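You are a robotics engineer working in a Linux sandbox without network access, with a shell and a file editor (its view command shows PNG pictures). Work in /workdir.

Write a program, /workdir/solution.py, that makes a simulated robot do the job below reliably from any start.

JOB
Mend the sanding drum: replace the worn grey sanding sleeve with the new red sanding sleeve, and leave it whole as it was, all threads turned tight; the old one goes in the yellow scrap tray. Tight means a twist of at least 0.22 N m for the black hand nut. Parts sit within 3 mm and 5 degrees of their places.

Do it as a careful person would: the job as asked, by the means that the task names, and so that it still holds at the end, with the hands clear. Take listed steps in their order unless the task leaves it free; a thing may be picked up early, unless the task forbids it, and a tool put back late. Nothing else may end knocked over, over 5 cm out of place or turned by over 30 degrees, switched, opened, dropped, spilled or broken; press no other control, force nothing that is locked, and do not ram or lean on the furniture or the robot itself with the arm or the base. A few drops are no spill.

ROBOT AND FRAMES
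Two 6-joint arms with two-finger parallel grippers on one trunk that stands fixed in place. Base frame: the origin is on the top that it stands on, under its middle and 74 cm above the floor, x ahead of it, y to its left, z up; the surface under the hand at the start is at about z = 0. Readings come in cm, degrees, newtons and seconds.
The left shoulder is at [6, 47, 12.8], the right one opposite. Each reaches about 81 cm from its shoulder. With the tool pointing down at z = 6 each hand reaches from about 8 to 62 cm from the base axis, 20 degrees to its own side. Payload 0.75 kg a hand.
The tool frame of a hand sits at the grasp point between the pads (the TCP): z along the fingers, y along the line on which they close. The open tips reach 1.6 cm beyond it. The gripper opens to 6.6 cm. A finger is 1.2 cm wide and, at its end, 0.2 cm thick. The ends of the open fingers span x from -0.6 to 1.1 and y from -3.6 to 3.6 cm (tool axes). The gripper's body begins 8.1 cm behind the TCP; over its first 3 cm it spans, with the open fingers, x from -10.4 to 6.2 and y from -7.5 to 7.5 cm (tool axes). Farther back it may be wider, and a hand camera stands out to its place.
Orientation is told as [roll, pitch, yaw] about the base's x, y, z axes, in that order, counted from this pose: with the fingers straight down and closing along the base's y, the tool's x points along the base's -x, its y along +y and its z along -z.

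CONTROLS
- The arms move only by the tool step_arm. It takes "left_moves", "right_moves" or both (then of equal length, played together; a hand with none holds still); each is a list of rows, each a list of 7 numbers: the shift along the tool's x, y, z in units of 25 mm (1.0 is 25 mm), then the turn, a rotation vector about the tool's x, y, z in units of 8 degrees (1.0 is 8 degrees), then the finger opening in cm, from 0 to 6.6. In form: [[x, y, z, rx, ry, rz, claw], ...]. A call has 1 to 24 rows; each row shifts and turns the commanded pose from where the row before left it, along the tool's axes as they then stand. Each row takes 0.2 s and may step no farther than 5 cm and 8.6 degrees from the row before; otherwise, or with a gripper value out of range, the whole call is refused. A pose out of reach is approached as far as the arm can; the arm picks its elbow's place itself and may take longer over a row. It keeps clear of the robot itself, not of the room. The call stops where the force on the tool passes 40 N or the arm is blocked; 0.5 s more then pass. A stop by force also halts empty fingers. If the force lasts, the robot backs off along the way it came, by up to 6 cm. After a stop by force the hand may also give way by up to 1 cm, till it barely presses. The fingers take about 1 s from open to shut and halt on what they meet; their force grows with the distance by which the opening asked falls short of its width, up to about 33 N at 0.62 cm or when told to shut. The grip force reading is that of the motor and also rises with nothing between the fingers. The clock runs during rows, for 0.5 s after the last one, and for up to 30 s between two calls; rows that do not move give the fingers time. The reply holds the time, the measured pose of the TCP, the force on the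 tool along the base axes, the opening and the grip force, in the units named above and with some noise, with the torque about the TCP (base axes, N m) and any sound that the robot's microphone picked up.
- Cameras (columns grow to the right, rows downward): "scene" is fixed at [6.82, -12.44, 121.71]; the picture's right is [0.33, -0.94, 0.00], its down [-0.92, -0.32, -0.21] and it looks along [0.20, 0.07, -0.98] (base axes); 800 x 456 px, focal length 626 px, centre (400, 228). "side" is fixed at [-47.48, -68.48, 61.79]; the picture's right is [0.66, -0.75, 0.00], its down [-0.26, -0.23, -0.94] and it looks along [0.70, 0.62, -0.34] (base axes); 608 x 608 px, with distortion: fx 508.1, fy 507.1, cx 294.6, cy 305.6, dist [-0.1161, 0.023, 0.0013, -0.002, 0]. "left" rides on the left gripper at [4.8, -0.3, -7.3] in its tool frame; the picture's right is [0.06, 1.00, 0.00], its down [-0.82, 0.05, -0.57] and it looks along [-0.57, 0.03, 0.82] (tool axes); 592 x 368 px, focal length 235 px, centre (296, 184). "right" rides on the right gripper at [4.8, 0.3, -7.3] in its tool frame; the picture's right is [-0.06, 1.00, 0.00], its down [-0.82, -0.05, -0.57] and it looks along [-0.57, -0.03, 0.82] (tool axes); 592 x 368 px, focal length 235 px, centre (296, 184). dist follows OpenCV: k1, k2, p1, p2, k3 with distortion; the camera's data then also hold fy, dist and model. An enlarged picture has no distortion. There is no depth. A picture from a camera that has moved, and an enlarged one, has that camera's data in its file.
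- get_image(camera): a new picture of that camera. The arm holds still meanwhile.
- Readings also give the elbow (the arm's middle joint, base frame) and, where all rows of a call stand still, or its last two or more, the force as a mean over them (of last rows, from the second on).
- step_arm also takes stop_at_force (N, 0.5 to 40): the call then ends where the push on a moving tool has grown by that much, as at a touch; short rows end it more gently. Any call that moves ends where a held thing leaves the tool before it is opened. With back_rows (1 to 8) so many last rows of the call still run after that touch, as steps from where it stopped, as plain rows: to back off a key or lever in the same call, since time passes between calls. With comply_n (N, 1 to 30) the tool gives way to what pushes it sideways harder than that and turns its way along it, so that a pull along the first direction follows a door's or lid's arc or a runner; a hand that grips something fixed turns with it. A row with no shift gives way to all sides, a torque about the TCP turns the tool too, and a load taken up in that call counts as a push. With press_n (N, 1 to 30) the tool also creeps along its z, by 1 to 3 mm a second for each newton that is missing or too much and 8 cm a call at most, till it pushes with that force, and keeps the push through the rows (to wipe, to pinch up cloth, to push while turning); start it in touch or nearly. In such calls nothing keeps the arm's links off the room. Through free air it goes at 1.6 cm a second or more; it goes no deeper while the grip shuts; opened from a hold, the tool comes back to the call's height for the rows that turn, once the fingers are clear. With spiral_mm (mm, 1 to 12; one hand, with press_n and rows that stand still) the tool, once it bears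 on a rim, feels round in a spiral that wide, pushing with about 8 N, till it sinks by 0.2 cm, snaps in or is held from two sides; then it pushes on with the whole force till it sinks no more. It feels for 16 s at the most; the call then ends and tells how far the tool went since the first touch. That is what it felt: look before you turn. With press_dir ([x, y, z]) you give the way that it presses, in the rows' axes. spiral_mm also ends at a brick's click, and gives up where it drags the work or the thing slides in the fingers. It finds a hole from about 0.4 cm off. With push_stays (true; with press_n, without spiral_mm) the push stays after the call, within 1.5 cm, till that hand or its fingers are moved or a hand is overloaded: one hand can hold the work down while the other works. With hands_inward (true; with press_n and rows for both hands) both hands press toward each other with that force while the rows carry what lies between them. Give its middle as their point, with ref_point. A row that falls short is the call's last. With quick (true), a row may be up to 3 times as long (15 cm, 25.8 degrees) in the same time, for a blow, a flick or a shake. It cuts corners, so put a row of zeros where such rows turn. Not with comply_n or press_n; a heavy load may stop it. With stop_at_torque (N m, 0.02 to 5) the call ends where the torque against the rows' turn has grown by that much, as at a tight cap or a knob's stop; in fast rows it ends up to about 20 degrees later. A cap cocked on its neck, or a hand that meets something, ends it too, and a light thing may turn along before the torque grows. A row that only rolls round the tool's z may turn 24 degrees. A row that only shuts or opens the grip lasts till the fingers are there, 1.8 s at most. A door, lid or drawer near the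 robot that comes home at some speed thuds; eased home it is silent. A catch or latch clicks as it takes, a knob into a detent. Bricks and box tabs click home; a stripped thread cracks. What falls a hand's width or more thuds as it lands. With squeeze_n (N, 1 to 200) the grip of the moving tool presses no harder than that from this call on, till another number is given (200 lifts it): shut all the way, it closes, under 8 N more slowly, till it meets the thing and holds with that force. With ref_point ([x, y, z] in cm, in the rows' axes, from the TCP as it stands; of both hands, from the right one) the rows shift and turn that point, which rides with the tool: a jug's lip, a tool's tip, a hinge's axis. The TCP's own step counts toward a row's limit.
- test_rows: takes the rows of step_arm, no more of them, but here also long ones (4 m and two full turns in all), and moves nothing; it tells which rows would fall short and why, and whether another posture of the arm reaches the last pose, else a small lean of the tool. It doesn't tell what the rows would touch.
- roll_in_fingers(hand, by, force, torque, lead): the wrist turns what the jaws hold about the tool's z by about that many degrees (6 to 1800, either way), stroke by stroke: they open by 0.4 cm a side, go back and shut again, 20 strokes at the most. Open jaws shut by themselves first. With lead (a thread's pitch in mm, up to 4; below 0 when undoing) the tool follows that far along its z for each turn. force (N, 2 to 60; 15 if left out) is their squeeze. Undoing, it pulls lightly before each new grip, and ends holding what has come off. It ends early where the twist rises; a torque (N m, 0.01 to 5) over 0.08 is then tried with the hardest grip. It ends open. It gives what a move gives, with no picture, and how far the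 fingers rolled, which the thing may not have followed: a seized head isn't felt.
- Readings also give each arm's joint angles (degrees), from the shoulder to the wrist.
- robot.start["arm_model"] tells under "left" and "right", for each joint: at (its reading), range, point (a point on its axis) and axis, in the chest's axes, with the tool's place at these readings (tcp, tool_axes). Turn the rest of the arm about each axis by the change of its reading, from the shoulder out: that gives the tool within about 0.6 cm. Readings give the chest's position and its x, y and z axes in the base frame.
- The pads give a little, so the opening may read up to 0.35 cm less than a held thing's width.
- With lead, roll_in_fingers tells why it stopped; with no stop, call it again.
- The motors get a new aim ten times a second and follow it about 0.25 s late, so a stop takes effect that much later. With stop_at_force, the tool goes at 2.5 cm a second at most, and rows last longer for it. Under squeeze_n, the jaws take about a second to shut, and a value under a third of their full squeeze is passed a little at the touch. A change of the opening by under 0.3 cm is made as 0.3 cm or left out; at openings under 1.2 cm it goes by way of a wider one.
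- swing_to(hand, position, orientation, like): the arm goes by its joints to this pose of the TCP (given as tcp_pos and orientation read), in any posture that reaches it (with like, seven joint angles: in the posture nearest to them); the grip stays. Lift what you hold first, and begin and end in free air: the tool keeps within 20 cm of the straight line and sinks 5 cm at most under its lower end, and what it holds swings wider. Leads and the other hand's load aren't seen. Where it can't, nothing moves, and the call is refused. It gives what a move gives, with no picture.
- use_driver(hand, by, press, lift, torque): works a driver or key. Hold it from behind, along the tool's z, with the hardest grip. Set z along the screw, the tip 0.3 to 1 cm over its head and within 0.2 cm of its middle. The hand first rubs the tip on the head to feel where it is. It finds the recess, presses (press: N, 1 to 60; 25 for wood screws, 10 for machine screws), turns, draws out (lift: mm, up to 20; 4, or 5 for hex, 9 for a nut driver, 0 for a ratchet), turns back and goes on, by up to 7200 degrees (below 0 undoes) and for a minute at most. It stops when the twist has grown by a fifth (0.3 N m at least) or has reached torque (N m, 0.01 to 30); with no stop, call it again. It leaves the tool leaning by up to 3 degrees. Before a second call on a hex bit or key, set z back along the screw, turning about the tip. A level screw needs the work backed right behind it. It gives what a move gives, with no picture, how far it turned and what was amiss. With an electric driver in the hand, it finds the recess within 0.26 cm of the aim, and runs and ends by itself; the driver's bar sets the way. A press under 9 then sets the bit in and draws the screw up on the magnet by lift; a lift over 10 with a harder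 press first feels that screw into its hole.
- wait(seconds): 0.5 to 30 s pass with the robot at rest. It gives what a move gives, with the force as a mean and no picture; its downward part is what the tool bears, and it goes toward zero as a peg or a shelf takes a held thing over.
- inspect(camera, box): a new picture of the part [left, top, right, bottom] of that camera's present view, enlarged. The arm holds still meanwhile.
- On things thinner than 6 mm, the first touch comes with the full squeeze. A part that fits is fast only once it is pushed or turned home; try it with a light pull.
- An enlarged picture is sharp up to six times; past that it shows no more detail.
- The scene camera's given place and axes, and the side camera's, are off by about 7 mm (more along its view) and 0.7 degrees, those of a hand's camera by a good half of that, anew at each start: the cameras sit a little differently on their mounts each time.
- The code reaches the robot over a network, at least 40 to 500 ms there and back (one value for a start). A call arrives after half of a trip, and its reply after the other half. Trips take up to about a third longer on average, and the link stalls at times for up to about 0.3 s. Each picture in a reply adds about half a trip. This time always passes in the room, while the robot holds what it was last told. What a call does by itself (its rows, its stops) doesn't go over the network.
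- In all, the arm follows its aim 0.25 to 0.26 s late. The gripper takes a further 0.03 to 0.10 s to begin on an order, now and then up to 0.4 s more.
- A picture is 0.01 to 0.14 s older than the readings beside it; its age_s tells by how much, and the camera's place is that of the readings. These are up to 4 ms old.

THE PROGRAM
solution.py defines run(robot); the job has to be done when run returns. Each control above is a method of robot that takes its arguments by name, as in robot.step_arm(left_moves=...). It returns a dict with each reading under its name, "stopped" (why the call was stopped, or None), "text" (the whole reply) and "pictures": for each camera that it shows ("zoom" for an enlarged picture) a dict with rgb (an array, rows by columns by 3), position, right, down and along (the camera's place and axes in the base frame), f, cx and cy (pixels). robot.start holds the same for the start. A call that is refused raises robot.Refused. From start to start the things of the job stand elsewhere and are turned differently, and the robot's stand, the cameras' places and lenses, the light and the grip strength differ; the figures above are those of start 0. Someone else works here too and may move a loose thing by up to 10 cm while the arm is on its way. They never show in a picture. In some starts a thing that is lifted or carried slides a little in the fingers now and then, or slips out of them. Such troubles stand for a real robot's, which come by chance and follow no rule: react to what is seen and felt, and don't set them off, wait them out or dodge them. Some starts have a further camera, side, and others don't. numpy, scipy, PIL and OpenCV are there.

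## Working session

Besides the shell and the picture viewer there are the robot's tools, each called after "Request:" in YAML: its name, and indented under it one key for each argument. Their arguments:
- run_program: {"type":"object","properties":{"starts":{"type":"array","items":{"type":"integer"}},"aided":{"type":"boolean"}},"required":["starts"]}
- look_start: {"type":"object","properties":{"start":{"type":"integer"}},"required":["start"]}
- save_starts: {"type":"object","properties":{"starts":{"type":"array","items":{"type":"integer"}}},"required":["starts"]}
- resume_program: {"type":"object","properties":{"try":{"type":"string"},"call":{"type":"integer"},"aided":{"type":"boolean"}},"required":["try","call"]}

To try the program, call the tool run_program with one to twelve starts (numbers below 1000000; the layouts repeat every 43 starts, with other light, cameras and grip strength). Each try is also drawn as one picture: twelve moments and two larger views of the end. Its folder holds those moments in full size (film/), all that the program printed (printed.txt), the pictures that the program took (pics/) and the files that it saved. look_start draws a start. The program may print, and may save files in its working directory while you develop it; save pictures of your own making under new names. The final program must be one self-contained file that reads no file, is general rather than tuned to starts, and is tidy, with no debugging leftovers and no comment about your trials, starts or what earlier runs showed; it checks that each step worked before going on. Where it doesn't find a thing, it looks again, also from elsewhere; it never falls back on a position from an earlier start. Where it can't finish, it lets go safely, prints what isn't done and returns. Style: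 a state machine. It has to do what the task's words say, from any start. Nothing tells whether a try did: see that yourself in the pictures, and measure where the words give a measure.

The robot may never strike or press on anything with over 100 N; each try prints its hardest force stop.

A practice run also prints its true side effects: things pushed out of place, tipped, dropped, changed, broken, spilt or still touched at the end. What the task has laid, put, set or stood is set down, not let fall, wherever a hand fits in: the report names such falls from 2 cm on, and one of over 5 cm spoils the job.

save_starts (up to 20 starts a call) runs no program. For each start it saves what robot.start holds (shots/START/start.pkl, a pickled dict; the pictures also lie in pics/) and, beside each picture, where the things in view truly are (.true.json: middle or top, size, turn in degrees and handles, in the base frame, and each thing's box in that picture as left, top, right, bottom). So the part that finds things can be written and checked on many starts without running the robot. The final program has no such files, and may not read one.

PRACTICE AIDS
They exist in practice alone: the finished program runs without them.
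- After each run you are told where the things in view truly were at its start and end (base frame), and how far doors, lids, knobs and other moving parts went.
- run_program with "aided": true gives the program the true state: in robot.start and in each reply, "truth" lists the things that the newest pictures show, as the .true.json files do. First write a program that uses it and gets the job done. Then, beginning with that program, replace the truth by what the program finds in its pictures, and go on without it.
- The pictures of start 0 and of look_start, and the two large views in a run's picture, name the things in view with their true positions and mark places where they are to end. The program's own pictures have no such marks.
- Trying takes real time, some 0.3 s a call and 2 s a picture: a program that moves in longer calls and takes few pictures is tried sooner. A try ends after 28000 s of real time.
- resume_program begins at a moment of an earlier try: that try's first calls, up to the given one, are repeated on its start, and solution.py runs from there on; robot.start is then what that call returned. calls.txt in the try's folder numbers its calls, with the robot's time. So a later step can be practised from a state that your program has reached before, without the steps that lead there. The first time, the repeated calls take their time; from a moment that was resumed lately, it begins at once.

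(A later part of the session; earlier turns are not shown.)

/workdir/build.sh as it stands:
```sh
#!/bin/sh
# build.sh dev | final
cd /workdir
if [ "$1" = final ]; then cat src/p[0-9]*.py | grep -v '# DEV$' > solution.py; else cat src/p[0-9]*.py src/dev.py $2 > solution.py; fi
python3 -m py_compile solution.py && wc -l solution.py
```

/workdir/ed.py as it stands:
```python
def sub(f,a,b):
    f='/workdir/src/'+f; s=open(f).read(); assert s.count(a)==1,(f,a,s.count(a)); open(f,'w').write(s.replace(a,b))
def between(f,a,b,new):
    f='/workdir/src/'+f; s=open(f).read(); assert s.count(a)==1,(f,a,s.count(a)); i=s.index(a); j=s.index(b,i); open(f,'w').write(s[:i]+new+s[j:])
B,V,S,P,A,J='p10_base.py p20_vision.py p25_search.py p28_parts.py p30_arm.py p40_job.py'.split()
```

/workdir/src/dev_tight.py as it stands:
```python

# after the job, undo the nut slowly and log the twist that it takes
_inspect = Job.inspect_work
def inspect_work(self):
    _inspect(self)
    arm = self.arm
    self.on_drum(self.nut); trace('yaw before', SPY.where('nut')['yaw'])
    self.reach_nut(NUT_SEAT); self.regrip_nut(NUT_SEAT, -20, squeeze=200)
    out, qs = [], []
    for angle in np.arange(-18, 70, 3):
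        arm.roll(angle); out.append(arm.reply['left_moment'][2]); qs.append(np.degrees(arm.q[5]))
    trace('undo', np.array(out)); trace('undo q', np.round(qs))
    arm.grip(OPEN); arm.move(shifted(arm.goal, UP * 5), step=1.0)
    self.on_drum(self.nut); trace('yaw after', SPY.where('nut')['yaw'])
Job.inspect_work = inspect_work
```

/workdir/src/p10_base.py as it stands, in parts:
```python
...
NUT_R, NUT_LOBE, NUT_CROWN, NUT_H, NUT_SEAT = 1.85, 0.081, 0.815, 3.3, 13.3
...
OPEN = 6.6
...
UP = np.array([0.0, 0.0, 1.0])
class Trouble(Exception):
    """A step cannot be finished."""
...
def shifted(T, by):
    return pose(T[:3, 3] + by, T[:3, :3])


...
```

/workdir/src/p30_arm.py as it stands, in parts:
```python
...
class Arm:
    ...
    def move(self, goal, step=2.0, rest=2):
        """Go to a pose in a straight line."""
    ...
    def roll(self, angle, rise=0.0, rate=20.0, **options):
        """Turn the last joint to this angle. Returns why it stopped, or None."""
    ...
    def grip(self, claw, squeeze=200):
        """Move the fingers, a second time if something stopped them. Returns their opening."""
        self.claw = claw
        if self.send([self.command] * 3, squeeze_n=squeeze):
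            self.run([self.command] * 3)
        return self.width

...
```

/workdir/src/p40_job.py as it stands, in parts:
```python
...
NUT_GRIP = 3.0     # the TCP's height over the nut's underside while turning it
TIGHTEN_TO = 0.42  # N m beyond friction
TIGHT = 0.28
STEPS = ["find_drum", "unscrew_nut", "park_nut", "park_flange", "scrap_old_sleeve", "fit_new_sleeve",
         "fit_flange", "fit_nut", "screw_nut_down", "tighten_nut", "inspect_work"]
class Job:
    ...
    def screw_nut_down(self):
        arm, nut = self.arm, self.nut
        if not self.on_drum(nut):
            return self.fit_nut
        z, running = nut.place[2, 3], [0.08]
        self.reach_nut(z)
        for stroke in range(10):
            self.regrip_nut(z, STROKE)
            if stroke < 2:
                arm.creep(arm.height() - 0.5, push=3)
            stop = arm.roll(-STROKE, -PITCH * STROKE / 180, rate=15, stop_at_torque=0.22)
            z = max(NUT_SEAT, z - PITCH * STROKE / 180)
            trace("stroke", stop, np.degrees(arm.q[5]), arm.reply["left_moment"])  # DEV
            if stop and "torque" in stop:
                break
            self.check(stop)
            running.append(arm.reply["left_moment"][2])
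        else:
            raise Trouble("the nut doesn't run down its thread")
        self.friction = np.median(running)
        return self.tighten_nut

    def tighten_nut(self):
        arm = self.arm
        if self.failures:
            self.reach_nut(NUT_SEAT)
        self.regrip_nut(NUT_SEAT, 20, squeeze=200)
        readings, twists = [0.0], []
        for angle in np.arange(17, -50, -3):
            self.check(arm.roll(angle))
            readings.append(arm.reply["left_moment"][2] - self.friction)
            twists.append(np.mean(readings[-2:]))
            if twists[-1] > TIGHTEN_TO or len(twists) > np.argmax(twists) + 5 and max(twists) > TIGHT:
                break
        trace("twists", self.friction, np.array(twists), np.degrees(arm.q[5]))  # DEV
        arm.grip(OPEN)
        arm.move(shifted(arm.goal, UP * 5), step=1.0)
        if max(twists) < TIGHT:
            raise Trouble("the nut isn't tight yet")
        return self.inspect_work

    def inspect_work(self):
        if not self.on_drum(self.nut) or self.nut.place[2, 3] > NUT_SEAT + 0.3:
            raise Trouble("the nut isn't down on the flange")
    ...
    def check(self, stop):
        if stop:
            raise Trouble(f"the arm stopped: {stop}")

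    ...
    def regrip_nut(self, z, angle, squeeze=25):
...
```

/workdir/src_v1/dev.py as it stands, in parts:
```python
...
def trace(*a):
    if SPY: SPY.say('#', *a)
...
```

Request:
resume_program:
  try: "033_start202"
  call: 443
  aided: true

```text
start 202: the program ran to its end; ended at 1012 s after 214 calls; force stops 0; side effects: sd knob is still touched; picture: runs/034_start202/film.png
truly, at the start (base frame, cm): new red sanding sleeve middle [33.6, -2.8, 3.8], turned 111.0 degrees; aluminium drum flange middle [35.8, 14.7, 12.7], turned -90.0 degrees; black hand nut middle [35.8, 14.7, 15.0], turned -90.0 degrees; worn grey sanding sleeve middle [35.8, 14.7, 8.4], turned -90.0 degrees; yellow scrap tray top [30.4, 31.4, 0.4], turned -110.0 degrees; yellow scrap tray middle [30.4, 31.4, 1.8], turned -110.0 degrees; leaflet middle [59.2, -44.8, 13.3], turned -90.0 degrees; leaflet middle [58.3, 26.1, 13.3], turned -91.0 degrees; cork backing block middle [26.8, -21.8, 1.5], turned -90.0 degrees; turned cherry bowl middle [39.8, -16.3, 2.8], turned -90.0 degrees
truly, at the end (base frame, cm): new red sanding sleeve middle [35.7, 14.7, 8.3], turned -177.0 degrees; aluminium drum flange middle [35.8, 14.8, 12.7], turned -48.0 degrees; black hand nut middle [35.8, 14.7, 14.9], turned 139.0 degrees; worn grey sanding sleeve middle [30.4, 31.5, 4.2], turned -77.0 degrees; yellow scrap tray top [30.4, 31.4, 0.4], turned -110.0 degrees; yellow scrap tray middle [30.4, 31.4, 1.8], turned -110.0 degrees; leaflet middle [58.3, 26.1, 13.3], turned -91.0 degrees; turned cherry bowl middle [39.8, -16.3, 2.8], turned -90.0 degrees; leaflet middle [59.2, -44.8, 13.3], turned -90.0 degrees; cork backing block middle [26.8, -21.8, 1.5], turned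 -90.0 degrees
[152.0]
deg -1 12:34 12:4 12:-25 12:-33 13:-39 14:-45 15:-52 16:-50 17:-43 18:-45 19:-39 20:-39 21:-31 22:-36 24:-24 24:-33 25:-25 26:-26 28:-21 29:-19 30:-26 31:-23 32:-18 32:-25 34:-8 35:-12 36:-5 37:-17 38:-5 39:-15 40:-11 41:-18 42:-9 43:-2 44:-6 45:-10 46:0 47:-3 48:-7 50:-4 w 3.84 yaw [-170.0]
deg 1 49:5 48:6 47:8 46:5 45:5 44:2 43:1 42:12 41:3 40:6 39:4 38:5 37:7 36:6 35:11 34:4 33:8 32:15 31:11 30:10 29:12 28:15 28:12 26:9 25:10 25:31 24:29 23:34 23:40 21:41 20:41 19:22 18:13 16:16 16:14 14:14 13:16 12:18 11:14 10:16 10:13 9:14 8:17 8:40 7:53 6:67 5:69 5:70 4:79 3:77 2:82 1:83 0:84 -1:95 -2:91 -3:92 -4:90 -5:82 -6:76 -7:82 -8:73 -10:75 -12:18 -12:49 -12:73 -13:71 -14:70 -16:68 -16:68 -18:60 -19:55 -20:59 -20:61 -21:65 -22:72 -23:71 -24:74 -25:74 -26:86 -27:90 -28:88 -29:94 -30:87 -31:73 -34:22 -35:18 -37:20 -37:23 -38:30 -38:59 -38:78 -39:78 -40:72 -41:78 -42:76 -43:72 -45:67 -46:57 -49:18 -49:20 -50:43 -50:53 -51:65 -52:61 -52:63 -53:73 -54:73 -55:83 -56:81 -57:78 w 3.84 yaw [124.0]
deg -1 -57:57 -57:30 -57:14 -57:-12 -56:-13 -55:-23 -55:-44 -55:-61 -54:-66 -53:-66 -52:-75 -51:-78 -51:-81 -50:-84 -49:-80 -48:-91 -47:-92 -46:-96 -44:-82 -44:-81 -42:-72 -41:-78 -40:-75 -39:-72 -38:-71 -37:-68 -36:-65 -34:-59 -34:-59 -33:-61 -32:-64 -31:-66 -30:-73 -29:-76 -28:-79 -27:-80 -26:-82 -26:-85 -25:-86 -24:-88 -23:-92 -22:-87 -21:-83 -19:-80 -18:-84 -18:-83 -16:-79 -15:-76 -14:-77 -13:-74 -12:-69 -11:-72 -10:-62 -8:-55 -8:-59 -7:-59 -6:-63 -5:-69 -4:-69 -3:-73 w 3.84 yaw [139.0]
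```

```bash
cd /workdir && cat > solution.py <<'E'
import numpy as np
def run(robot):
    def yaw():
        r = robot.inspect(camera='left', box=[200, 60, 400, 260])
        return [t['yaw'] % 360 for t in r.get('truth', []) if 'nut' in t['name'] and 'yaw' in t][0]
    def go(deg, n, limit, every=1):
        out = []
        for k in range(n):
            r = robot.step_arm(left_moves=[[0, 0, 0, 0, 0, deg / 8, 0]])
            out.append(f"{r['left_joint angles'][-1]:.0f}/{yaw():.0f}:{100 * r['left_moment'][2]:.0f}")
            if 'heard' in r['text']: print([l for l in r['text'].split('\n') if 'heard' in l]); break
            if abs(r['left_moment'][2]) > limit: break
        print('deg', deg, ' '.join(out))
    print(yaw())
    go(-2, 20, 2); go(1, 60, 0.85); go(-1.5, 36, 2); go(3, 22, 0.85)
E
```

```text
(no output)
```

Request:
resume_program:
  try: "033_start202"
  call: 443
  aided: true

```text
start 202: the program ran to its end; ended at 980 s after 255 calls; force stops 0; side effects: sd knob is still touched; picture: runs/035_start202/film.png
truly, at the start (base frame, cm): new red sanding sleeve middle [33.6, -2.8, 3.8], turned 111.0 degrees; aluminium drum flange middle [35.8, 14.7, 12.7], turned -90.0 degrees; black hand nut middle [35.8, 14.7, 15.0], turned -90.0 degrees; worn grey sanding sleeve middle [35.8, 14.7, 8.4], turned -90.0 degrees; yellow scrap tray top [30.4, 31.4, 0.4], turned -110.0 degrees; yellow scrap tray middle [30.4, 31.4, 1.8], turned -110.0 degrees; leaflet middle [59.2, -44.8, 13.3], turned -90.0 degrees; leaflet middle [58.3, 26.1, 13.3], turned -91.0 degrees; cork backing block middle [26.8, -21.8, 1.5], turned -90.0 degrees; turned cherry bowl middle [39.8, -16.3, 2.8], turned -90.0 degrees
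truly, at the end (base frame, cm): new red sanding sleeve middle [35.7, 14.7, 8.3], turned -176.0 degrees; aluminium drum flange middle [35.8, 14.7, 12.7], turned -46.0 degrees; black hand nut middle [35.8, 14.7, 14.9], turned 145.0 degrees; worn grey sanding sleeve middle [30.4, 31.5, 4.2], turned -77.0 degrees; yellow scrap tray top [30.4, 31.4, 0.4], turned -110.0 degrees; yellow scrap tray middle [30.4, 31.4, 1.8], turned -110.0 degrees; leaflet middle [58.3, 26.1, 13.3], turned -91.0 degrees; turned cherry bowl middle [39.8, -16.3, 2.8], turned -90.0 degrees; leaflet middle [59.2, -44.8, 13.3], turned -90.0 degrees; cork backing block middle [26.8, -21.8, 1.5], turned -90.0 degrees
152.0
deg -2 12/152:10 12/152:-45 14/154:-51 16/156:-38 18/159:-41 20/161:-34 22/163:-33 24/165:-38 26/167:-25 29/169:-21 31/171:-27 33/173:-23 35/175:-26 37/177:-18 39/179:-16 41/181:-15 43/183:-11 45/186:-5 47/188:-10 49/190:-5
deg 1 49/189:2 48/188:2 48/188:4 46/187:8 46/186:7 45/185:9 43/183:14 42/183:17 41/182:13 41/181:16 39/180:14 39/179:18 37/178:21 37/177:20 36/176:21 35/175:19 34/174:17 33/173:25 32/172:20 31/171:25 30/170:26 29/169:22 28/168:30 27/167:23 26/166:23 25/165:33 24/164:31 23/164:37 22/162:40 21/162:40 20/161:40 20/160:38 19/159:31 18/158:46 17/157:49 16/156:50 15/155:49 14/155:60 13/154:57 12/153:59 11/152:61 9/150:37 8/149:29 8/149:55 8/149:68 7/148:69 6/148:66 5/148:69 4/147:74 3/147:80 2/146:85 1/146:84 -0/145:87
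deg -1.5 -0/145:34 -1/144:7 -1/145:-37 0/145:-63 2/145:-67 3/146:-70 4/147:-70 6/148:-65 8/150:-63 9/151:-59 11/153:-51 13/155:-48 15/157:-25 16/158:-44 18/160:-37 19/161:-32 21/163:-32 22/164:-32 24/166:-30 25/167:-31 27/169:-14 29/171:-26 31/172:-22 32/174:-24 33/175:-13 35/177:-21 37/179:-15 38/180:-17 40/182:-8 41/183:-6 42/184:-17 44/186:-7 46/188:-5 47/189:-8 49/191:-10 50/192:-8
deg 3 48/190:9 45/187:11 42/184:11 40/182:15 37/179:15 34/175:20 31/173:20 28/170:22 25/167:33 22/164:37 20/161:38 17/158:46 14/156:52 11/153:61 9/151:70 6/148:79 3/147:83 0/145:88
```

Request:
resume_program:
  try: "033_start204"
  call: 422
  aided: true

```text
start 204: the program ran to its end; ended at 855 s after 253 calls; force stops 0; side effects: sd knob is still touched; picture: runs/036_start204/film.png
truly, at the start (base frame, cm): new red sanding sleeve middle [24.4, 2.7, 3.8], turned 149.0 degrees; aluminium drum flange middle [30.8, 14.7, 12.7], turned -90.0 degrees; black hand nut middle [30.8, 14.7, 15.0], turned -90.0 degrees; worn grey sanding sleeve middle [30.8, 14.7, 8.4], turned -90.0 degrees; yellow scrap tray top [21.5, 32.6, 0.4], turned -100.0 degrees; yellow scrap tray middle [21.5, 32.6, 1.8], turned -100.0 degrees; leaflet middle [51.1, 24.9, 13.3], turned -97.0 degrees; leaflet middle [54.2, -44.8, 13.3], turned -90.0 degrees; cork backing block middle [21.8, -21.8, 1.5], turned -90.0 degrees; turned cherry bowl middle [34.8, -16.3, 2.8], turned -90.0 degrees
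truly, at the end (base frame, cm): new red sanding sleeve middle [30.8, 14.7, 8.3], turned 165.0 degrees; aluminium drum flange middle [30.8, 14.6, 12.7], turned 91.0 degrees; black hand nut middle [30.8, 14.7, 14.9], turned 146.0 degrees; worn grey sanding sleeve middle [23.4, 31.1, 4.2], turned -81.0 degrees; yellow scrap tray top [21.5, 32.6, 0.4], turned -100.0 degrees; leaflet middle [51.1, 24.9, 13.3], turned -97.0 degrees; yellow scrap tray middle [21.5, 32.6, 1.8], turned -100.0 degrees; leaflet middle [54.2, -44.8, 13.3], turned -90.0 degrees; turned cherry bowl middle [34.8, -16.3, 2.8], turned -90.0 degrees; cork backing block middle [21.8, -21.8, 1.5], turned -90.0 degrees
154.0
deg -2 13/153:11 13/153:-33 15/155:-53 16/156:-55 19/159:-46 21/161:-42 23/163:-39 25/165:-35 27/167:-35 30/169:-27 32/172:-26 34/174:-16 36/176:-7 38/178:-17 40/180:-14 42/182:-6 44/184:-13 46/186:-8 48/188:-11 50/190:-8
deg 1 50/190:7 49/189:9 48/188:6 47/187:7 46/186:13 46/185:17 45/184:13 43/183:13 42/182:10 41/181:11 40/180:10 40/179:12 38/178:11 38/177:9 36/176:9 35/175:5 34/174:13 34/173:11 32/172:15 31/171:14 31/170:13 30/170:24 29/168:16 28/167:12 27/167:29 27/166:34 26/165:36 25/164:41 24/163:32 22/162:42 22/161:36 20/160:21 19/159:32 19/158:46 18/158:54 17/157:48 16/156:55 15/155:64 14/154:49 14/153:49 13/153:71 12/152:70 10/150:58 10/150:67 9/149:76 8/149:79 8/149:82 6/148:88
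deg -1.5 6/148:45 6/148:11 6/148:-25 7/148:-54 8/148:-49 9/149:-61 11/149:-65 12/150:-65 14/152:-65 15/153:-58 17/155:-38 19/157:-42 20/158:-34 22/160:-39 24/162:-23 26/164:-11 28/165:-16 29/167:-13 31/169:-13 32/170:-8 34/172:-8 35/173:-21 37/175:-12 38/176:-9 40/178:-12 41/179:-19 43/181:-12 45/182:-6 46/184:-10 48/185:-9 49/187:-7 50/188:-7 52/190:-7 54/191:-8 55/192:-6 56/194:-6
deg 3 54/192:3 52/189:8 49/186:13 46/183:15 43/181:14 40/178:17 37/175:22 34/172:28 31/169:31 28/166:32 26/164:40 23/161:48 20/158:54 17/155:57 15/153:70 12/150:64 9/149:78 6/147:73 3/147:76 0/147:73 -3/146:69 -6/146:60
```

```bash
cd /workdir && for s in 202 204 201; do python3 - $s <<'E'
import sys
L=[l.split() for l in open(f'/workdir/runs/032_start{sys.argv[1]}/calls.txt') if l[0].isdigit()]
ins=[k for k,l in enumerate(L) if l[3]=='inspect']
print(sys.argv[1],L[ins[-2]][0],' '.join(f'{float(L[k][1])-float(L[k-1][1]):.1f}' for k in range(ins[-2],ins[-1])))
E
done
```

```text
202 392 0.2 2.7 1.3 1.2 2.3 1.5 3.0 1.8 1.3 5.6 1.6 4.6 1.1 2.0 1.4 5.6 1.6 4.4 1.1 1.8 5.6 1.6 4.6 1.8 5.6 1.5 4.6 1.2 1.2 1.2 1.7 5.6 1.8 4.6 1.2 1.1 1.2 2.0 5.9 1.5 4.6 1.2 1.1 1.2 1.2 2.0 5.1 1.7 2.8 1.7 1.4 1.4 1.4 1.3 1.5 1.4 1.3 1.4 1.4 1.4 1.4 1.4 1.3 1.4 1.4 1.4 1.4 1.4 1.4 1.4 1.5 1.3 1.4 1.8 2.3 3.4
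204 395 0.2 2.2 1.1 1.2 1.1 2.1 1.4 2.9 1.1 1.1 1.0 1.5 1.3 1.2 5.5 1.9 4.2 1.1 1.1 1.6 1.3 5.5 1.9 4.5 1.0 1.1 1.1 1.6 5.5 1.5 4.5 1.0 1.5 5.5 2.0 4.2 1.7 5.5 1.9 4.3 1.6 5.5 1.9 4.3 1.7 6.6 1.5 4.3 1.0 1.1 1.5 1.1 1.4 2.5 1.7 1.3 1.3 1.2 1.3 1.3 1.2 1.3 1.3 1.2 1.3 1.7 2.2 1.3 2.1
201 384 0.1 2.4 1.1 1.2 1.0 2.1 1.4 2.8 1.0 1.0 1.7 1.2 5.5 1.4 4.5 1.0 1.0 1.1 1.6 1.2 5.4 1.5 4.4 1.1 1.4 5.4 1.4 4.3 1.4 5.4 1.4 4.3 1.6 5.5 1.4 4.2 1.7 5.4 1.4 4.2 1.5 4.8 1.5 2.6 1.0 1.1 1.8 1.2 1.2 1.2 1.3 1.6 2.2 2.3
```

```bash
cd /workdir && sed -n '436,443p' runs/032_start202/calls.txt; python3 - <<'E'
s=open('/workdir/solution.py').read()
s=s.replace("go(-2, 20, 2); go(1, 60, 0.85); go(-1.5, 36, 2); go(3, 22, 0.85)","go(3, 23, 0.85); go(-3, 45, 2); go(2, 80, 0.85)")
s=s.replace("""return [t['yaw'] % 360 for t in r.get('truth', []) if 'nut' in t['name'] and 'yaw' in t][0]""","""seen.update({t['name']: t for t in r.get('truth', []) if 'yaw' in t}); return seen['black hand nut']['yaw'] % 360""")
s=s.replace("    def yaw","    seen = {}\n    def yaw").replace("print('deg', deg, ' '.join(out))","print('deg', deg, ' '.join(out)); print([(k[:9], t['yaw'], t['tilt'], t['foot_top_z']) for k, t in seen.items() if 'leaf' not in k])")
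open('/workdir/solution.py','w').write(s)
E
```

```text
436 785.7 s step_arm
437 787.7 s step_arm
438 792.8 s step_arm
439 794.5 s step_arm
440 797.3 s step_arm
441 799.0 s step_arm
442 800.4 s step_arm
443 801.8 s step_arm
```

Request:
resume_program:
  try: "032_start202"
  call: 441
  aided: true

```text
start 202: the program ran to its end; ended at 955 s after 225 calls; force stops 0; side effects: sd knob is still touched; picture: runs/037_start202/film.png
truly, at the start (base frame, cm): new red sanding sleeve middle [33.6, -2.8, 3.8], turned 111.0 degrees; aluminium drum flange middle [35.8, 14.7, 12.7], turned -90.0 degrees; black hand nut middle [35.8, 14.7, 15.0], turned -90.0 degrees; worn grey sanding sleeve middle [35.8, 14.7, 8.4], turned -90.0 degrees; yellow scrap tray top [30.4, 31.4, 0.4], turned -110.0 degrees; yellow scrap tray middle [30.4, 31.4, 1.8], turned -110.0 degrees; leaflet middle [59.2, -44.8, 13.3], turned -90.0 degrees; leaflet middle [58.3, 26.1, 13.3], turned -91.0 degrees; cork backing block middle [26.8, -21.8, 1.5], turned -90.0 degrees; turned cherry bowl middle [39.8, -16.3, 2.8], turned -90.0 degrees
truly, at the end (base frame, cm): new red sanding sleeve middle [35.7, 14.6, 8.3], turned -147.0 degrees; aluminium drum flange middle [35.7, 14.7, 12.7], turned -98.0 degrees; black hand nut middle [35.8, 14.7, 14.9], turned 132.0 degrees; worn grey sanding sleeve middle [30.1, 31.4, 4.2], turned -76.0 degrees; yellow scrap tray top [30.5, 31.4, 0.4], turned -110.0 degrees; yellow scrap tray middle [30.5, 31.4, 1.8], turned -110.0 degrees; leaflet middle [58.3, 26.1, 13.3], turned -91.0 degrees; turned cherry bowl middle [39.8, -16.3, 2.8], turned -90.0 degrees; leaflet middle [59.2, -44.8, 13.3], turned -90.0 degrees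; cork backing block middle [26.8, -21.8, 1.5], turned -90.0 degrees
130.0
deg 3 23/130:62 20/128:81 18/128:94
[('new red s', -147.0, 0, [4.6, 12.1]), ('aluminium', -98.0, 0, [12.1, 13.3]), ('black han', 128.0, 0, [13.3, 16.6]), ('worn grey', -76.0, 0, [0.4, 7.9]), ('yellow sc', -110.0, 0, [0.0, 3.5]), ('turned ch', -90.0, 0, [0.0, 5.5]), ('cork back', -90.0, 0, [0.0, 3.1])]
deg -3 17/128:15 18/128:-45 22/132:-19 24/132:-56 26/133:-73 29/135:-70 33/139:-54 36/142:-52 39/145:-43 42/148:-32 45/151:-31 49/155:-28 52/158:-24 55/161:-21 58/164:-22 61/167:-11 64/170:-13 67/173:-5 70/176:-8 74/180:-7 76/183:-7 80/186:-4 82/188:-7 86/191:-7 88/195:-10 92/198:-12 95/201:0 98/204:-7 100/206:-9 104/210:-4 106/213:-3 109/216:-4 113/219:-3 116/222:-7 119/225:-5 122/228:-5 125/231:-6 128/234:-6 131/237:-1 134/240:1 137/243:-7 140/246:-5 143/249:-5 146/252:-2 149/255:-5
[('new red s', -147.0, 0, [4.6, 12.1]), ('aluminium', -98.0, 0, [12.1, 13.3]), ('black han', -105.0, 0, [13.3, 16.6]), ('worn grey', -76.0, 0, [0.4, 7.9]), ('yellow sc', -110.0, 0, [0.0, 3.5]), ('turned ch', -90.0, 0, [0.0, 5.5]), ('cork back', -90.0, 0, [0.0, 3.1])]
deg 2 148/254:10 145/251:6 144/249:10 142/248:7 139/245:5 138/244:13 135/241:3 134/240:8 131/237:7 129/235:6 127/233:5 125/231:6 124/229:9 122/227:6 120/225:9 118/224:7 116/221:5 113/219:5 111/217:6 110/215:8 108/214:7 106/211:6 104/209:3 102/208:8 100/205:0 98/204:8 96/201:10 94/199:11 92/198:4 89/195:8 87/193:6 86/191:3 84/189:7 82/187:10 80/185:3 78/184:6 75/181:5 74/180:3 72/178:7 70/175:8 68/174:10 66/172:11 64/170:10 62/168:12 60/166:14 58/164:16 56/162:18 54/160:13 52/157:8 50/156:18 48/154:21 46/152:15 45/151:36 43/149:34 41/147:41 39/145:46 37/143:39 35/141:47 33/139:53 32/138:58 30/135:60 28/134:73 26/133:82 24/133:87
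[('new red s', -147.0, 0, [4.6, 12.1]), ('aluminium', -98.0, 0, [12.1, 13.3]), ('black han', 133.0, 0, [13.3, 16.6]), ('worn grey', -76.0, 0, [0.4, 7.9]), ('yellow sc', -110.0, 0, [0.0, 3.5]), ('turned ch', -90.0, 0, [0.0, 5.5]), ('cork back', -90.0, 0, [0.0, 3.1])]
```

```bash
cd /workdir && python3 - <<'E'
s=open('/workdir/solution.py').read()
s=s.replace("go(3, 23, 0.85); go(-3, 45, 2); go(2, 80, 0.85)","print(robot.start['text']); go(-2, 60, 2); go(2, 90, 0.85)")
open('/workdir/solution.py','w').write(s)
E
```

```text
(no output)
```

Request:
resume_program:
  try: "032_start202"
  call: 464
  aided: true

```text
start 202: the program ran to its end; ended at 954 s after 179 calls; force stops 0; side effects: sd knob is still touched; picture: runs/038_start202/film.png
truly, at the start (base frame, cm): new red sanding sleeve middle [33.6, -2.8, 3.8], turned 111.0 degrees; aluminium drum flange middle [35.8, 14.7, 12.7], turned -90.0 degrees; black hand nut middle [35.8, 14.7, 15.0], turned -90.0 degrees; worn grey sanding sleeve middle [35.8, 14.7, 8.4], turned -90.0 degrees; yellow scrap tray top [30.4, 31.4, 0.4], turned -110.0 degrees; yellow scrap tray middle [30.4, 31.4, 1.8], turned -110.0 degrees; leaflet middle [59.2, -44.8, 13.3], turned -90.0 degrees; leaflet middle [58.3, 26.1, 13.3], turned -91.0 degrees; cork backing block middle [26.8, -21.8, 1.5], turned -90.0 degrees; turned cherry bowl middle [39.8, -16.3, 2.8], turned -90.0 degrees
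truly, at the end (base frame, cm): new red sanding sleeve middle [35.7, 14.6, 8.3], turned -146.0 degrees; aluminium drum flange middle [35.7, 14.7, 12.7], turned -96.0 degrees; black hand nut middle [35.8, 14.7, 14.9], turned 130.0 degrees; worn grey sanding sleeve middle [30.1, 31.4, 4.2], turned -76.0 degrees; yellow scrap tray top [30.5, 31.4, 0.4], turned -110.0 degrees; yellow scrap tray middle [30.5, 31.4, 1.8], turned -110.0 degrees; leaflet middle [58.3, 26.1, 13.3], turned -91.0 degrees; turned cherry bowl middle [39.8, -16.3, 2.8], turned -90.0 degrees; leaflet middle [59.2, -44.8, 13.3], turned -90.0 degrees; cork backing block middle [26.8, -21.8, 1.5], turned -90.0 degrees
64.0
t: 831.0
left_tcp_pos: [36.14, 14.89, 16.22]
left_orientation: [2.2, 2.9, -92.6]
left_ft_force: [-1.1, 4.1, 0.2]
left_mean force: [-1.18, 2.28, 0.35]
left_moment: [-0.11, 0.19, 0.49]
left_grip_width: 3.84
left_gripper_force: 31.0
left_joint angles: [48.4, 16.9, 0.0, 80.0, -3.7, 83.6, -43.9]
left_elbow: [15.61, 36.22, 39.8]
right_tcp_pos: [30.03, -46.97, 32.63]
right_orientation: [0.0, 0.6, 0.1]
right_ft_force: [-0.1, 0.1, 0.6]
right_mean force: [0.18, -0.2, -0.07]
right_moment: [0.01, 0.02, 0.01]
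right_grip_width: 6.59
right_gripper_force: 0.0
right_joint angles: [0.1, -19.1, 0.0, 90.7, 0.0, 109.0, -0.1]
right_elbow: [1.82, -47.03, 43.11]
left joints allow a turn about the tool's z of: [130.0, -220.0]
chest position: [0.0, 0.0, 12.81]
chest axes: [[1.0, 0.0, 0.0], [0.0, 1.0, 0.0], [0.0, 0.0, 1.0]]
deg -2 -44/64:13 -44/64:-34 -42/66:-34 -39/68:-22 -37/71:-24 -35/72:-28 -33/75:-25 -31/76:-23 -29/78:-26 -27/81:-14 -25/83:-22 -23/85:-22 -21/86:-19 -19/89:-24 -17/90:-31 -15/92:-26 -13/94:-21 -11/96:-24 -9/98:-26 -7/100:-22 -5/103:-26 -3/105:-20 -1/107:-17 1/109:-14 3/111:-18 5/113:-18 8/115:-11 10/117:-12 11/119:-8 13/121:-6 15/123:-10 16/123:-50 17/124:-63 20/125:-64 21/126:-59 23/128:-62 25/129:-75 27/131:-67 29/133:-63 31/135:-68 34/138:-54 36/139:-58 38/142:-48 41/145:-22 43/147:-17 45/149:-13 47/151:-13 50/153:-13 52/155:-9 54/157:-3 55/159:-3 58/161:-5 60/163:-5 62/165:-6 64/167:-7 66/169:-5 67/171:-19 69/173:-3 72/175:-10 74/177:-6
[('new red s', -145.0, 0, [4.6, 12.1]), ('aluminium', -96.0, 0, [12.1, 13.3]), ('black han', 177.0, 0, [13.3, 16.6]), ('worn grey', -76.0, 0, [0.4, 7.9]), ('yellow sc', -110.0, 0, [0.0, 3.5]), ('turned ch', -90.0, 0, [0.0, 5.5]), ('cork back', -90.0, 0, [0.0, 3.1])]
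deg 2 73/176:5 71/174:9 69/172:7 66/170:5 65/168:4 63/166:12 61/165:18 59/162:11 56/160:13 55/158:13 53/156:17 51/155:14 49/152:17 46/150:6 45/148:14 43/147:26 41/145:15 40/144:45 38/142:52 36/140:33 33/137:27 32/136:45 29/133:23 28/133:66 27/133:68 25/132:75 23/131:80 22/131:83 20/130:88
[('new red s', -146.0, 0, [4.6, 12.1]), ('aluminium', -96.0, 0, [12.1, 13.3]), ('black han', 130.0, 0, [13.3, 16.6]), ('worn grey', -76.0, 0, [0.4, 7.9]), ('yellow sc', -110.0, 0, [0.0, 3.5]), ('turned ch', -90.0, 0, [0.0, 5.5]), ('cork back', -90.0, 0, [0.0, 3.1])]
```

```bash
cd /workdir && awk '/state unscrew_nut/{f=1} f{print; n++} n>16{exit}' runs/033_start202/trace.txt | cut -c1-140; cat > exp_head.py <<'E'
import numpy as np
def run(robot):
    seen = {}
    def yaw():
        r = robot.inspect(camera='left', box=[200, 60, 400, 260])
        seen.update({t['name']: t for t in r.get('truth', []) if 'yaw' in t}); return seen['black hand nut']['yaw'] % 360
    def rows(deg, n, claw, **k):
        r = robot.step_arm(left_moves=[[0, 0, 0, 0, 0, deg / 8, claw]] * n, **k)
        for l in r['text'].split('\n'):
            if 'heard' in l or 'stopped' in l: print(l)
        return r
    def go(deg, n, limit):
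        out = []; z = None
        for k in range(n):
            r = rows(deg, 1, 0); y = yaw(); zz = seen['black hand nut']['centre'][2]
            out.append(f"{y:.0f}:{100 * r['left_moment'][2]:.0f}" + (f"[z{zz}]" if zz != z else '')); z = zz
            if abs(r['left_moment'][2]) > limit: break
        print('deg', deg, ' '.join(out), 'q', r['left_joint angles'][-1], [(k[:9], t['yaw']) for k, t in seen.items() if 'flange' in k or 'sleeve' in k])
    def regrip(deg):
        rows(0, 3, 5.4); rows(deg / 10, 10, 5.4); rows(0, 4, 0, squeeze_n=200)
    print(yaw())
E
```

```text
# state unscrew_nut
28 step_arm n7  t65.0 [33.71, 17.51, 20.81] [3.7, 2.3, -49.1] F[7.7, -8.5, 4.2] Mz0.02 w6.59 g0.0 
29 inspect {'camera': 'left', 'box': [133, 92, 442, 284]}
# on drum 1.00 nut [35.52 13.84 14.93] 0.0 | true [35.8, 14.7, 15.0] 0 
30 step_arm n7  t67.9 [36.09, 14.84, 21.42] [3.7, 0.7, -49.0] F[-7.1, 8.9, -6.2] Mz0.01 w6.59 g0.1 
31 step_arm n4  t69.4 [36.2, 14.72, 19.52] [3.7, 0.5, -49.2] F[3.0, -1.4, 4.6] Mz-0.04 w6.59 g0.1 
32 step_arm n2  t70.6 [36.09, 14.85, 18.9] [3.7, 0.9, -49.2] F[3.0, -3.2, 3.7] Mz0.01 w6.59 g0.1 
33 step_arm n7  t72.8 [36.06, 14.87, 16.1] [3.7, 0.7, -49.5] F[0.5, -1.7, 3.8] Mz-0.02 w6.59 g0.1 
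34 step_arm n3 {'squeeze_n': 200} t74.4 [35.99, 14.83, 16.0] [3.4, 0.9, -49.4] F[-1.2, 1.8, 0.7] Mz0.03 w5.4 g0.2 
35 step_arm n10  t77.2 [36.02, 14.87, 15.87] [-3.7, 0.4, 151.5] F[0.7, -1.2, 2.6] Mz0.02 w5.4 g0.0 
36 step_arm n3 {'squeeze_n': 25} t79.0 [36.01, 14.86, 15.84] [-3.7, 0.3, 151.2] F[0.9, -0.8, 5.5] Mz0.03 w3.86 g24.4 
37 step_arm n19  t83.5 [36.1, 14.94, 15.96] [-3.0, -2.4, 110.9] F[-3.4, 4.4, 0.6] Mz-0.08 w3.86 g24.5 
38 step_arm n3 {'squeeze_n': 200} t85.1 [36.09, 14.92, 15.95] [-3.0, -2.4, 110.9] F[-1.6, 3.8, 1.5] Mz-0.01 w5.45 g0.1 
39 step_arm n19  t89.7 [35.98, 14.9, 15.79] [-3.8, 0.0, 151.2] F[2.2, -3.3, 3.0] Mz0.05 w5.45 g0.0 
40 step_arm n2  t90.9 [35.94, 14.94, 15.79] [-3.9, -0.1, 151.2] F[-5.0, 5.6, -4.1] Mz-0.05 w5.45 g0.1 
41 step_arm n2  t92.1 [36.04, 14.74, 16.1] [-3.6, 0.2, 150.8] F[-2.5, 2.4, -1.0] Mz0.01 w5.45 g0.0 
42 step_arm n3 {'squeeze_n': 25} t94.0 [36.13, 14.82, 16.11] [-3.5, 0.2, 151.0] F[-0.1, 0.7, 1.7] Mz-0.02 w3.84 g24.6 
```

```bash
cd /workdir && cp exp_head.py solution.py && cat >> solution.py <<'E'
    rows(0, 3, 0, squeeze_n=200)
    go(-2, 50, 2); regrip(-60); go(3, 70, 0.85)
E
```

```text
(no output)
```

Request:
resume_program:
  try: "033_start202"
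  call: 36
  aided: true

```text
start 202: the program ran to its end; ended at 254 s after 245 calls; force stops 0; side effects: sd knob is still touched; picture: runs/039_start202/film.png
truly, at the start (base frame, cm): new red sanding sleeve middle [33.6, -2.8, 3.8], turned 111.0 degrees; aluminium drum flange middle [35.8, 14.7, 12.7], turned -90.0 degrees; black hand nut middle [35.8, 14.7, 15.0], turned -90.0 degrees; worn grey sanding sleeve middle [35.8, 14.7, 8.4], turned -90.0 degrees; yellow scrap tray top [30.4, 31.4, 0.4], turned -110.0 degrees; yellow scrap tray middle [30.4, 31.4, 1.8], turned -110.0 degrees; leaflet middle [59.2, -44.8, 13.3], turned -90.0 degrees; leaflet middle [58.3, 26.1, 13.3], turned -91.0 degrees; cork backing block middle [26.8, -21.8, 1.5], turned -90.0 degrees; turned cherry bowl middle [39.8, -16.3, 2.8], turned -90.0 degrees
truly, at the end (base frame, cm): new red sanding sleeve middle [33.6, -2.8, 3.8], turned 111.0 degrees; aluminium drum flange middle [35.8, 14.7, 12.7], turned -92.0 degrees; black hand nut middle [35.8, 14.7, 14.9], turned -157.0 degrees; worn grey sanding sleeve middle [35.8, 14.7, 8.3], turned -91.0 degrees; yellow scrap tray top [30.4, 31.4, 0.4], turned -110.0 degrees; yellow scrap tray middle [30.4, 31.4, 1.8], turned -110.0 degrees; leaflet middle [58.3, 26.1, 13.3], turned -91.0 degrees; turned cherry bowl middle [39.8, -16.3, 2.8], turned -90.0 degrees; leaflet middle [59.2, -44.8, 13.3], turned -90.0 degrees; cork backing block middle [26.8, -21.8, 1.5], turned -90.0 degrees
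270.0
deg -2 271:-5[z15.0] 274:-10 275:-10 277:-8 280:-9 281:-8 284:-9 285:-11 287:-2 289:-11 292:-9 293:-2 295:-7 298:-4 299:-4 301:-6 303:-10 306:-1 307:-3 309:-6 311:-5 313:-4 315:-2 317:-5 319:-6 321:-7 324:-9 325:-11 327:-4 329:-6 331:-9 333:-5 335:-3 337:-8 340:-3 341:-6 343:-2 345:-6 347:-11 350:-4 352:-7 353:-8 356:-7 357:-4 359:-4 1:-7 3:-7 5:-2 7:-6 10:0 q -60.0 [('new red s', 111.0), ('aluminium', -90.0), ('worn grey', -90.0)]
deg 3 7:8[z15.0] 4:10 1:7 359:9 356:13 353:11 349:10 347:8 344:9 341:7 338:4 335:7 332:6 329:3 326:3 323:6 320:5 317:6 314:5 311:7 308:8 305:4 302:5 299:9 296:3 293:7 291:7 287:6 284:4 281:7 279:5 275:8 273:10 270:13 267:20[z14.9] 264:11 261:6 258:9 255:18 252:24 250:37 247:36 244:46 241:35 239:52 238:54 236:62 235:68 233:50 230:62 228:77 227:82 221:11 218:14 215:18 212:13 209:14 206:20 205:14 205:5 205:10 205:9 204:15 204:11 204:10 204:12 204:10 204:13 204:12 203:15 q -175.0 [('new red s', 111.0), ('aluminium', -92.0), ('worn grey', -91.0)]
```

```bash
cd /workdir && python3 - <<'E'
from ed import *
sub(J,'rate=15, stop_at_torque=0.22)','rate=5, stop_at_torque=0.2)')
between(J,'''        self.regrip_nut(NUT_SEAT, 20, squeeze=200)''','''        return self.inspect_work''','''        self.regrip_nut(NUT_SEAT, 20, squeeze=200)
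        wanted = TIGHTEN_TO if self.failures < 2 else TIGHT
        twists = [0.0]
        for angle in np.arange(19, -40, -1.2):
            self.check(arm.roll(angle))
            twists.append(arm.reply["left_moment"][2] - self.friction)
            if np.mean(twists[-2:]) > wanted:
                break
        trace("twists", self.friction, np.array(twists), np.degrees(arm.q[5]))  # DEV
        arm.grip(OPEN)
        arm.move(shifted(arm.goal, UP * 5), step=1.0)
        if max(twists) < TIGHT / 2:
            return self.screw_nut_down
        if np.mean(twists[-2:]) <= wanted:
            raise Trouble("the nut isn't tight yet")
        print(f"The nut holds against {np.mean(twists[-2:]):.2f} N m.")
''')
sub(J,'''TIGHTEN_TO = 0.42  # N m beyond friction
TIGHT = 0.28
''','''TIGHTEN_TO = 0.42  # the twist to aim for, in N m beyond the wrist's friction
TIGHT = 0.3        # and the least that will do, should the fingers slip before that
''')
s=open('/workdir/src/dev_tight.py').read().replace('np.arange(-18, 70, 3)','np.arange(-19, 35, 1.5)').replace("    trace('undo', np.array(out)); trace('undo q', np.round(qs))","    trace('undo', ' '.join(f'{-100 * v:.0f}' for v in out))")
open('/workdir/src/dev_tight.py','w').write(s)
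E
./build.sh dev src/dev_tight.py; cat runs/03[01]_*/trace.txt | grep -B1 "^# twists" | grep -o " g[0-9.]* " | sort | uniq | tr -d '\n'
```

```text
1642 solution.py
 g25.4  g29.0  g29.3  g30.5  g30.6  g31.6  g32.0  g32.5  g32.6  g32.8  g32.9  g33.0  g33.1  g33.3  g33.4  g33.7 
```

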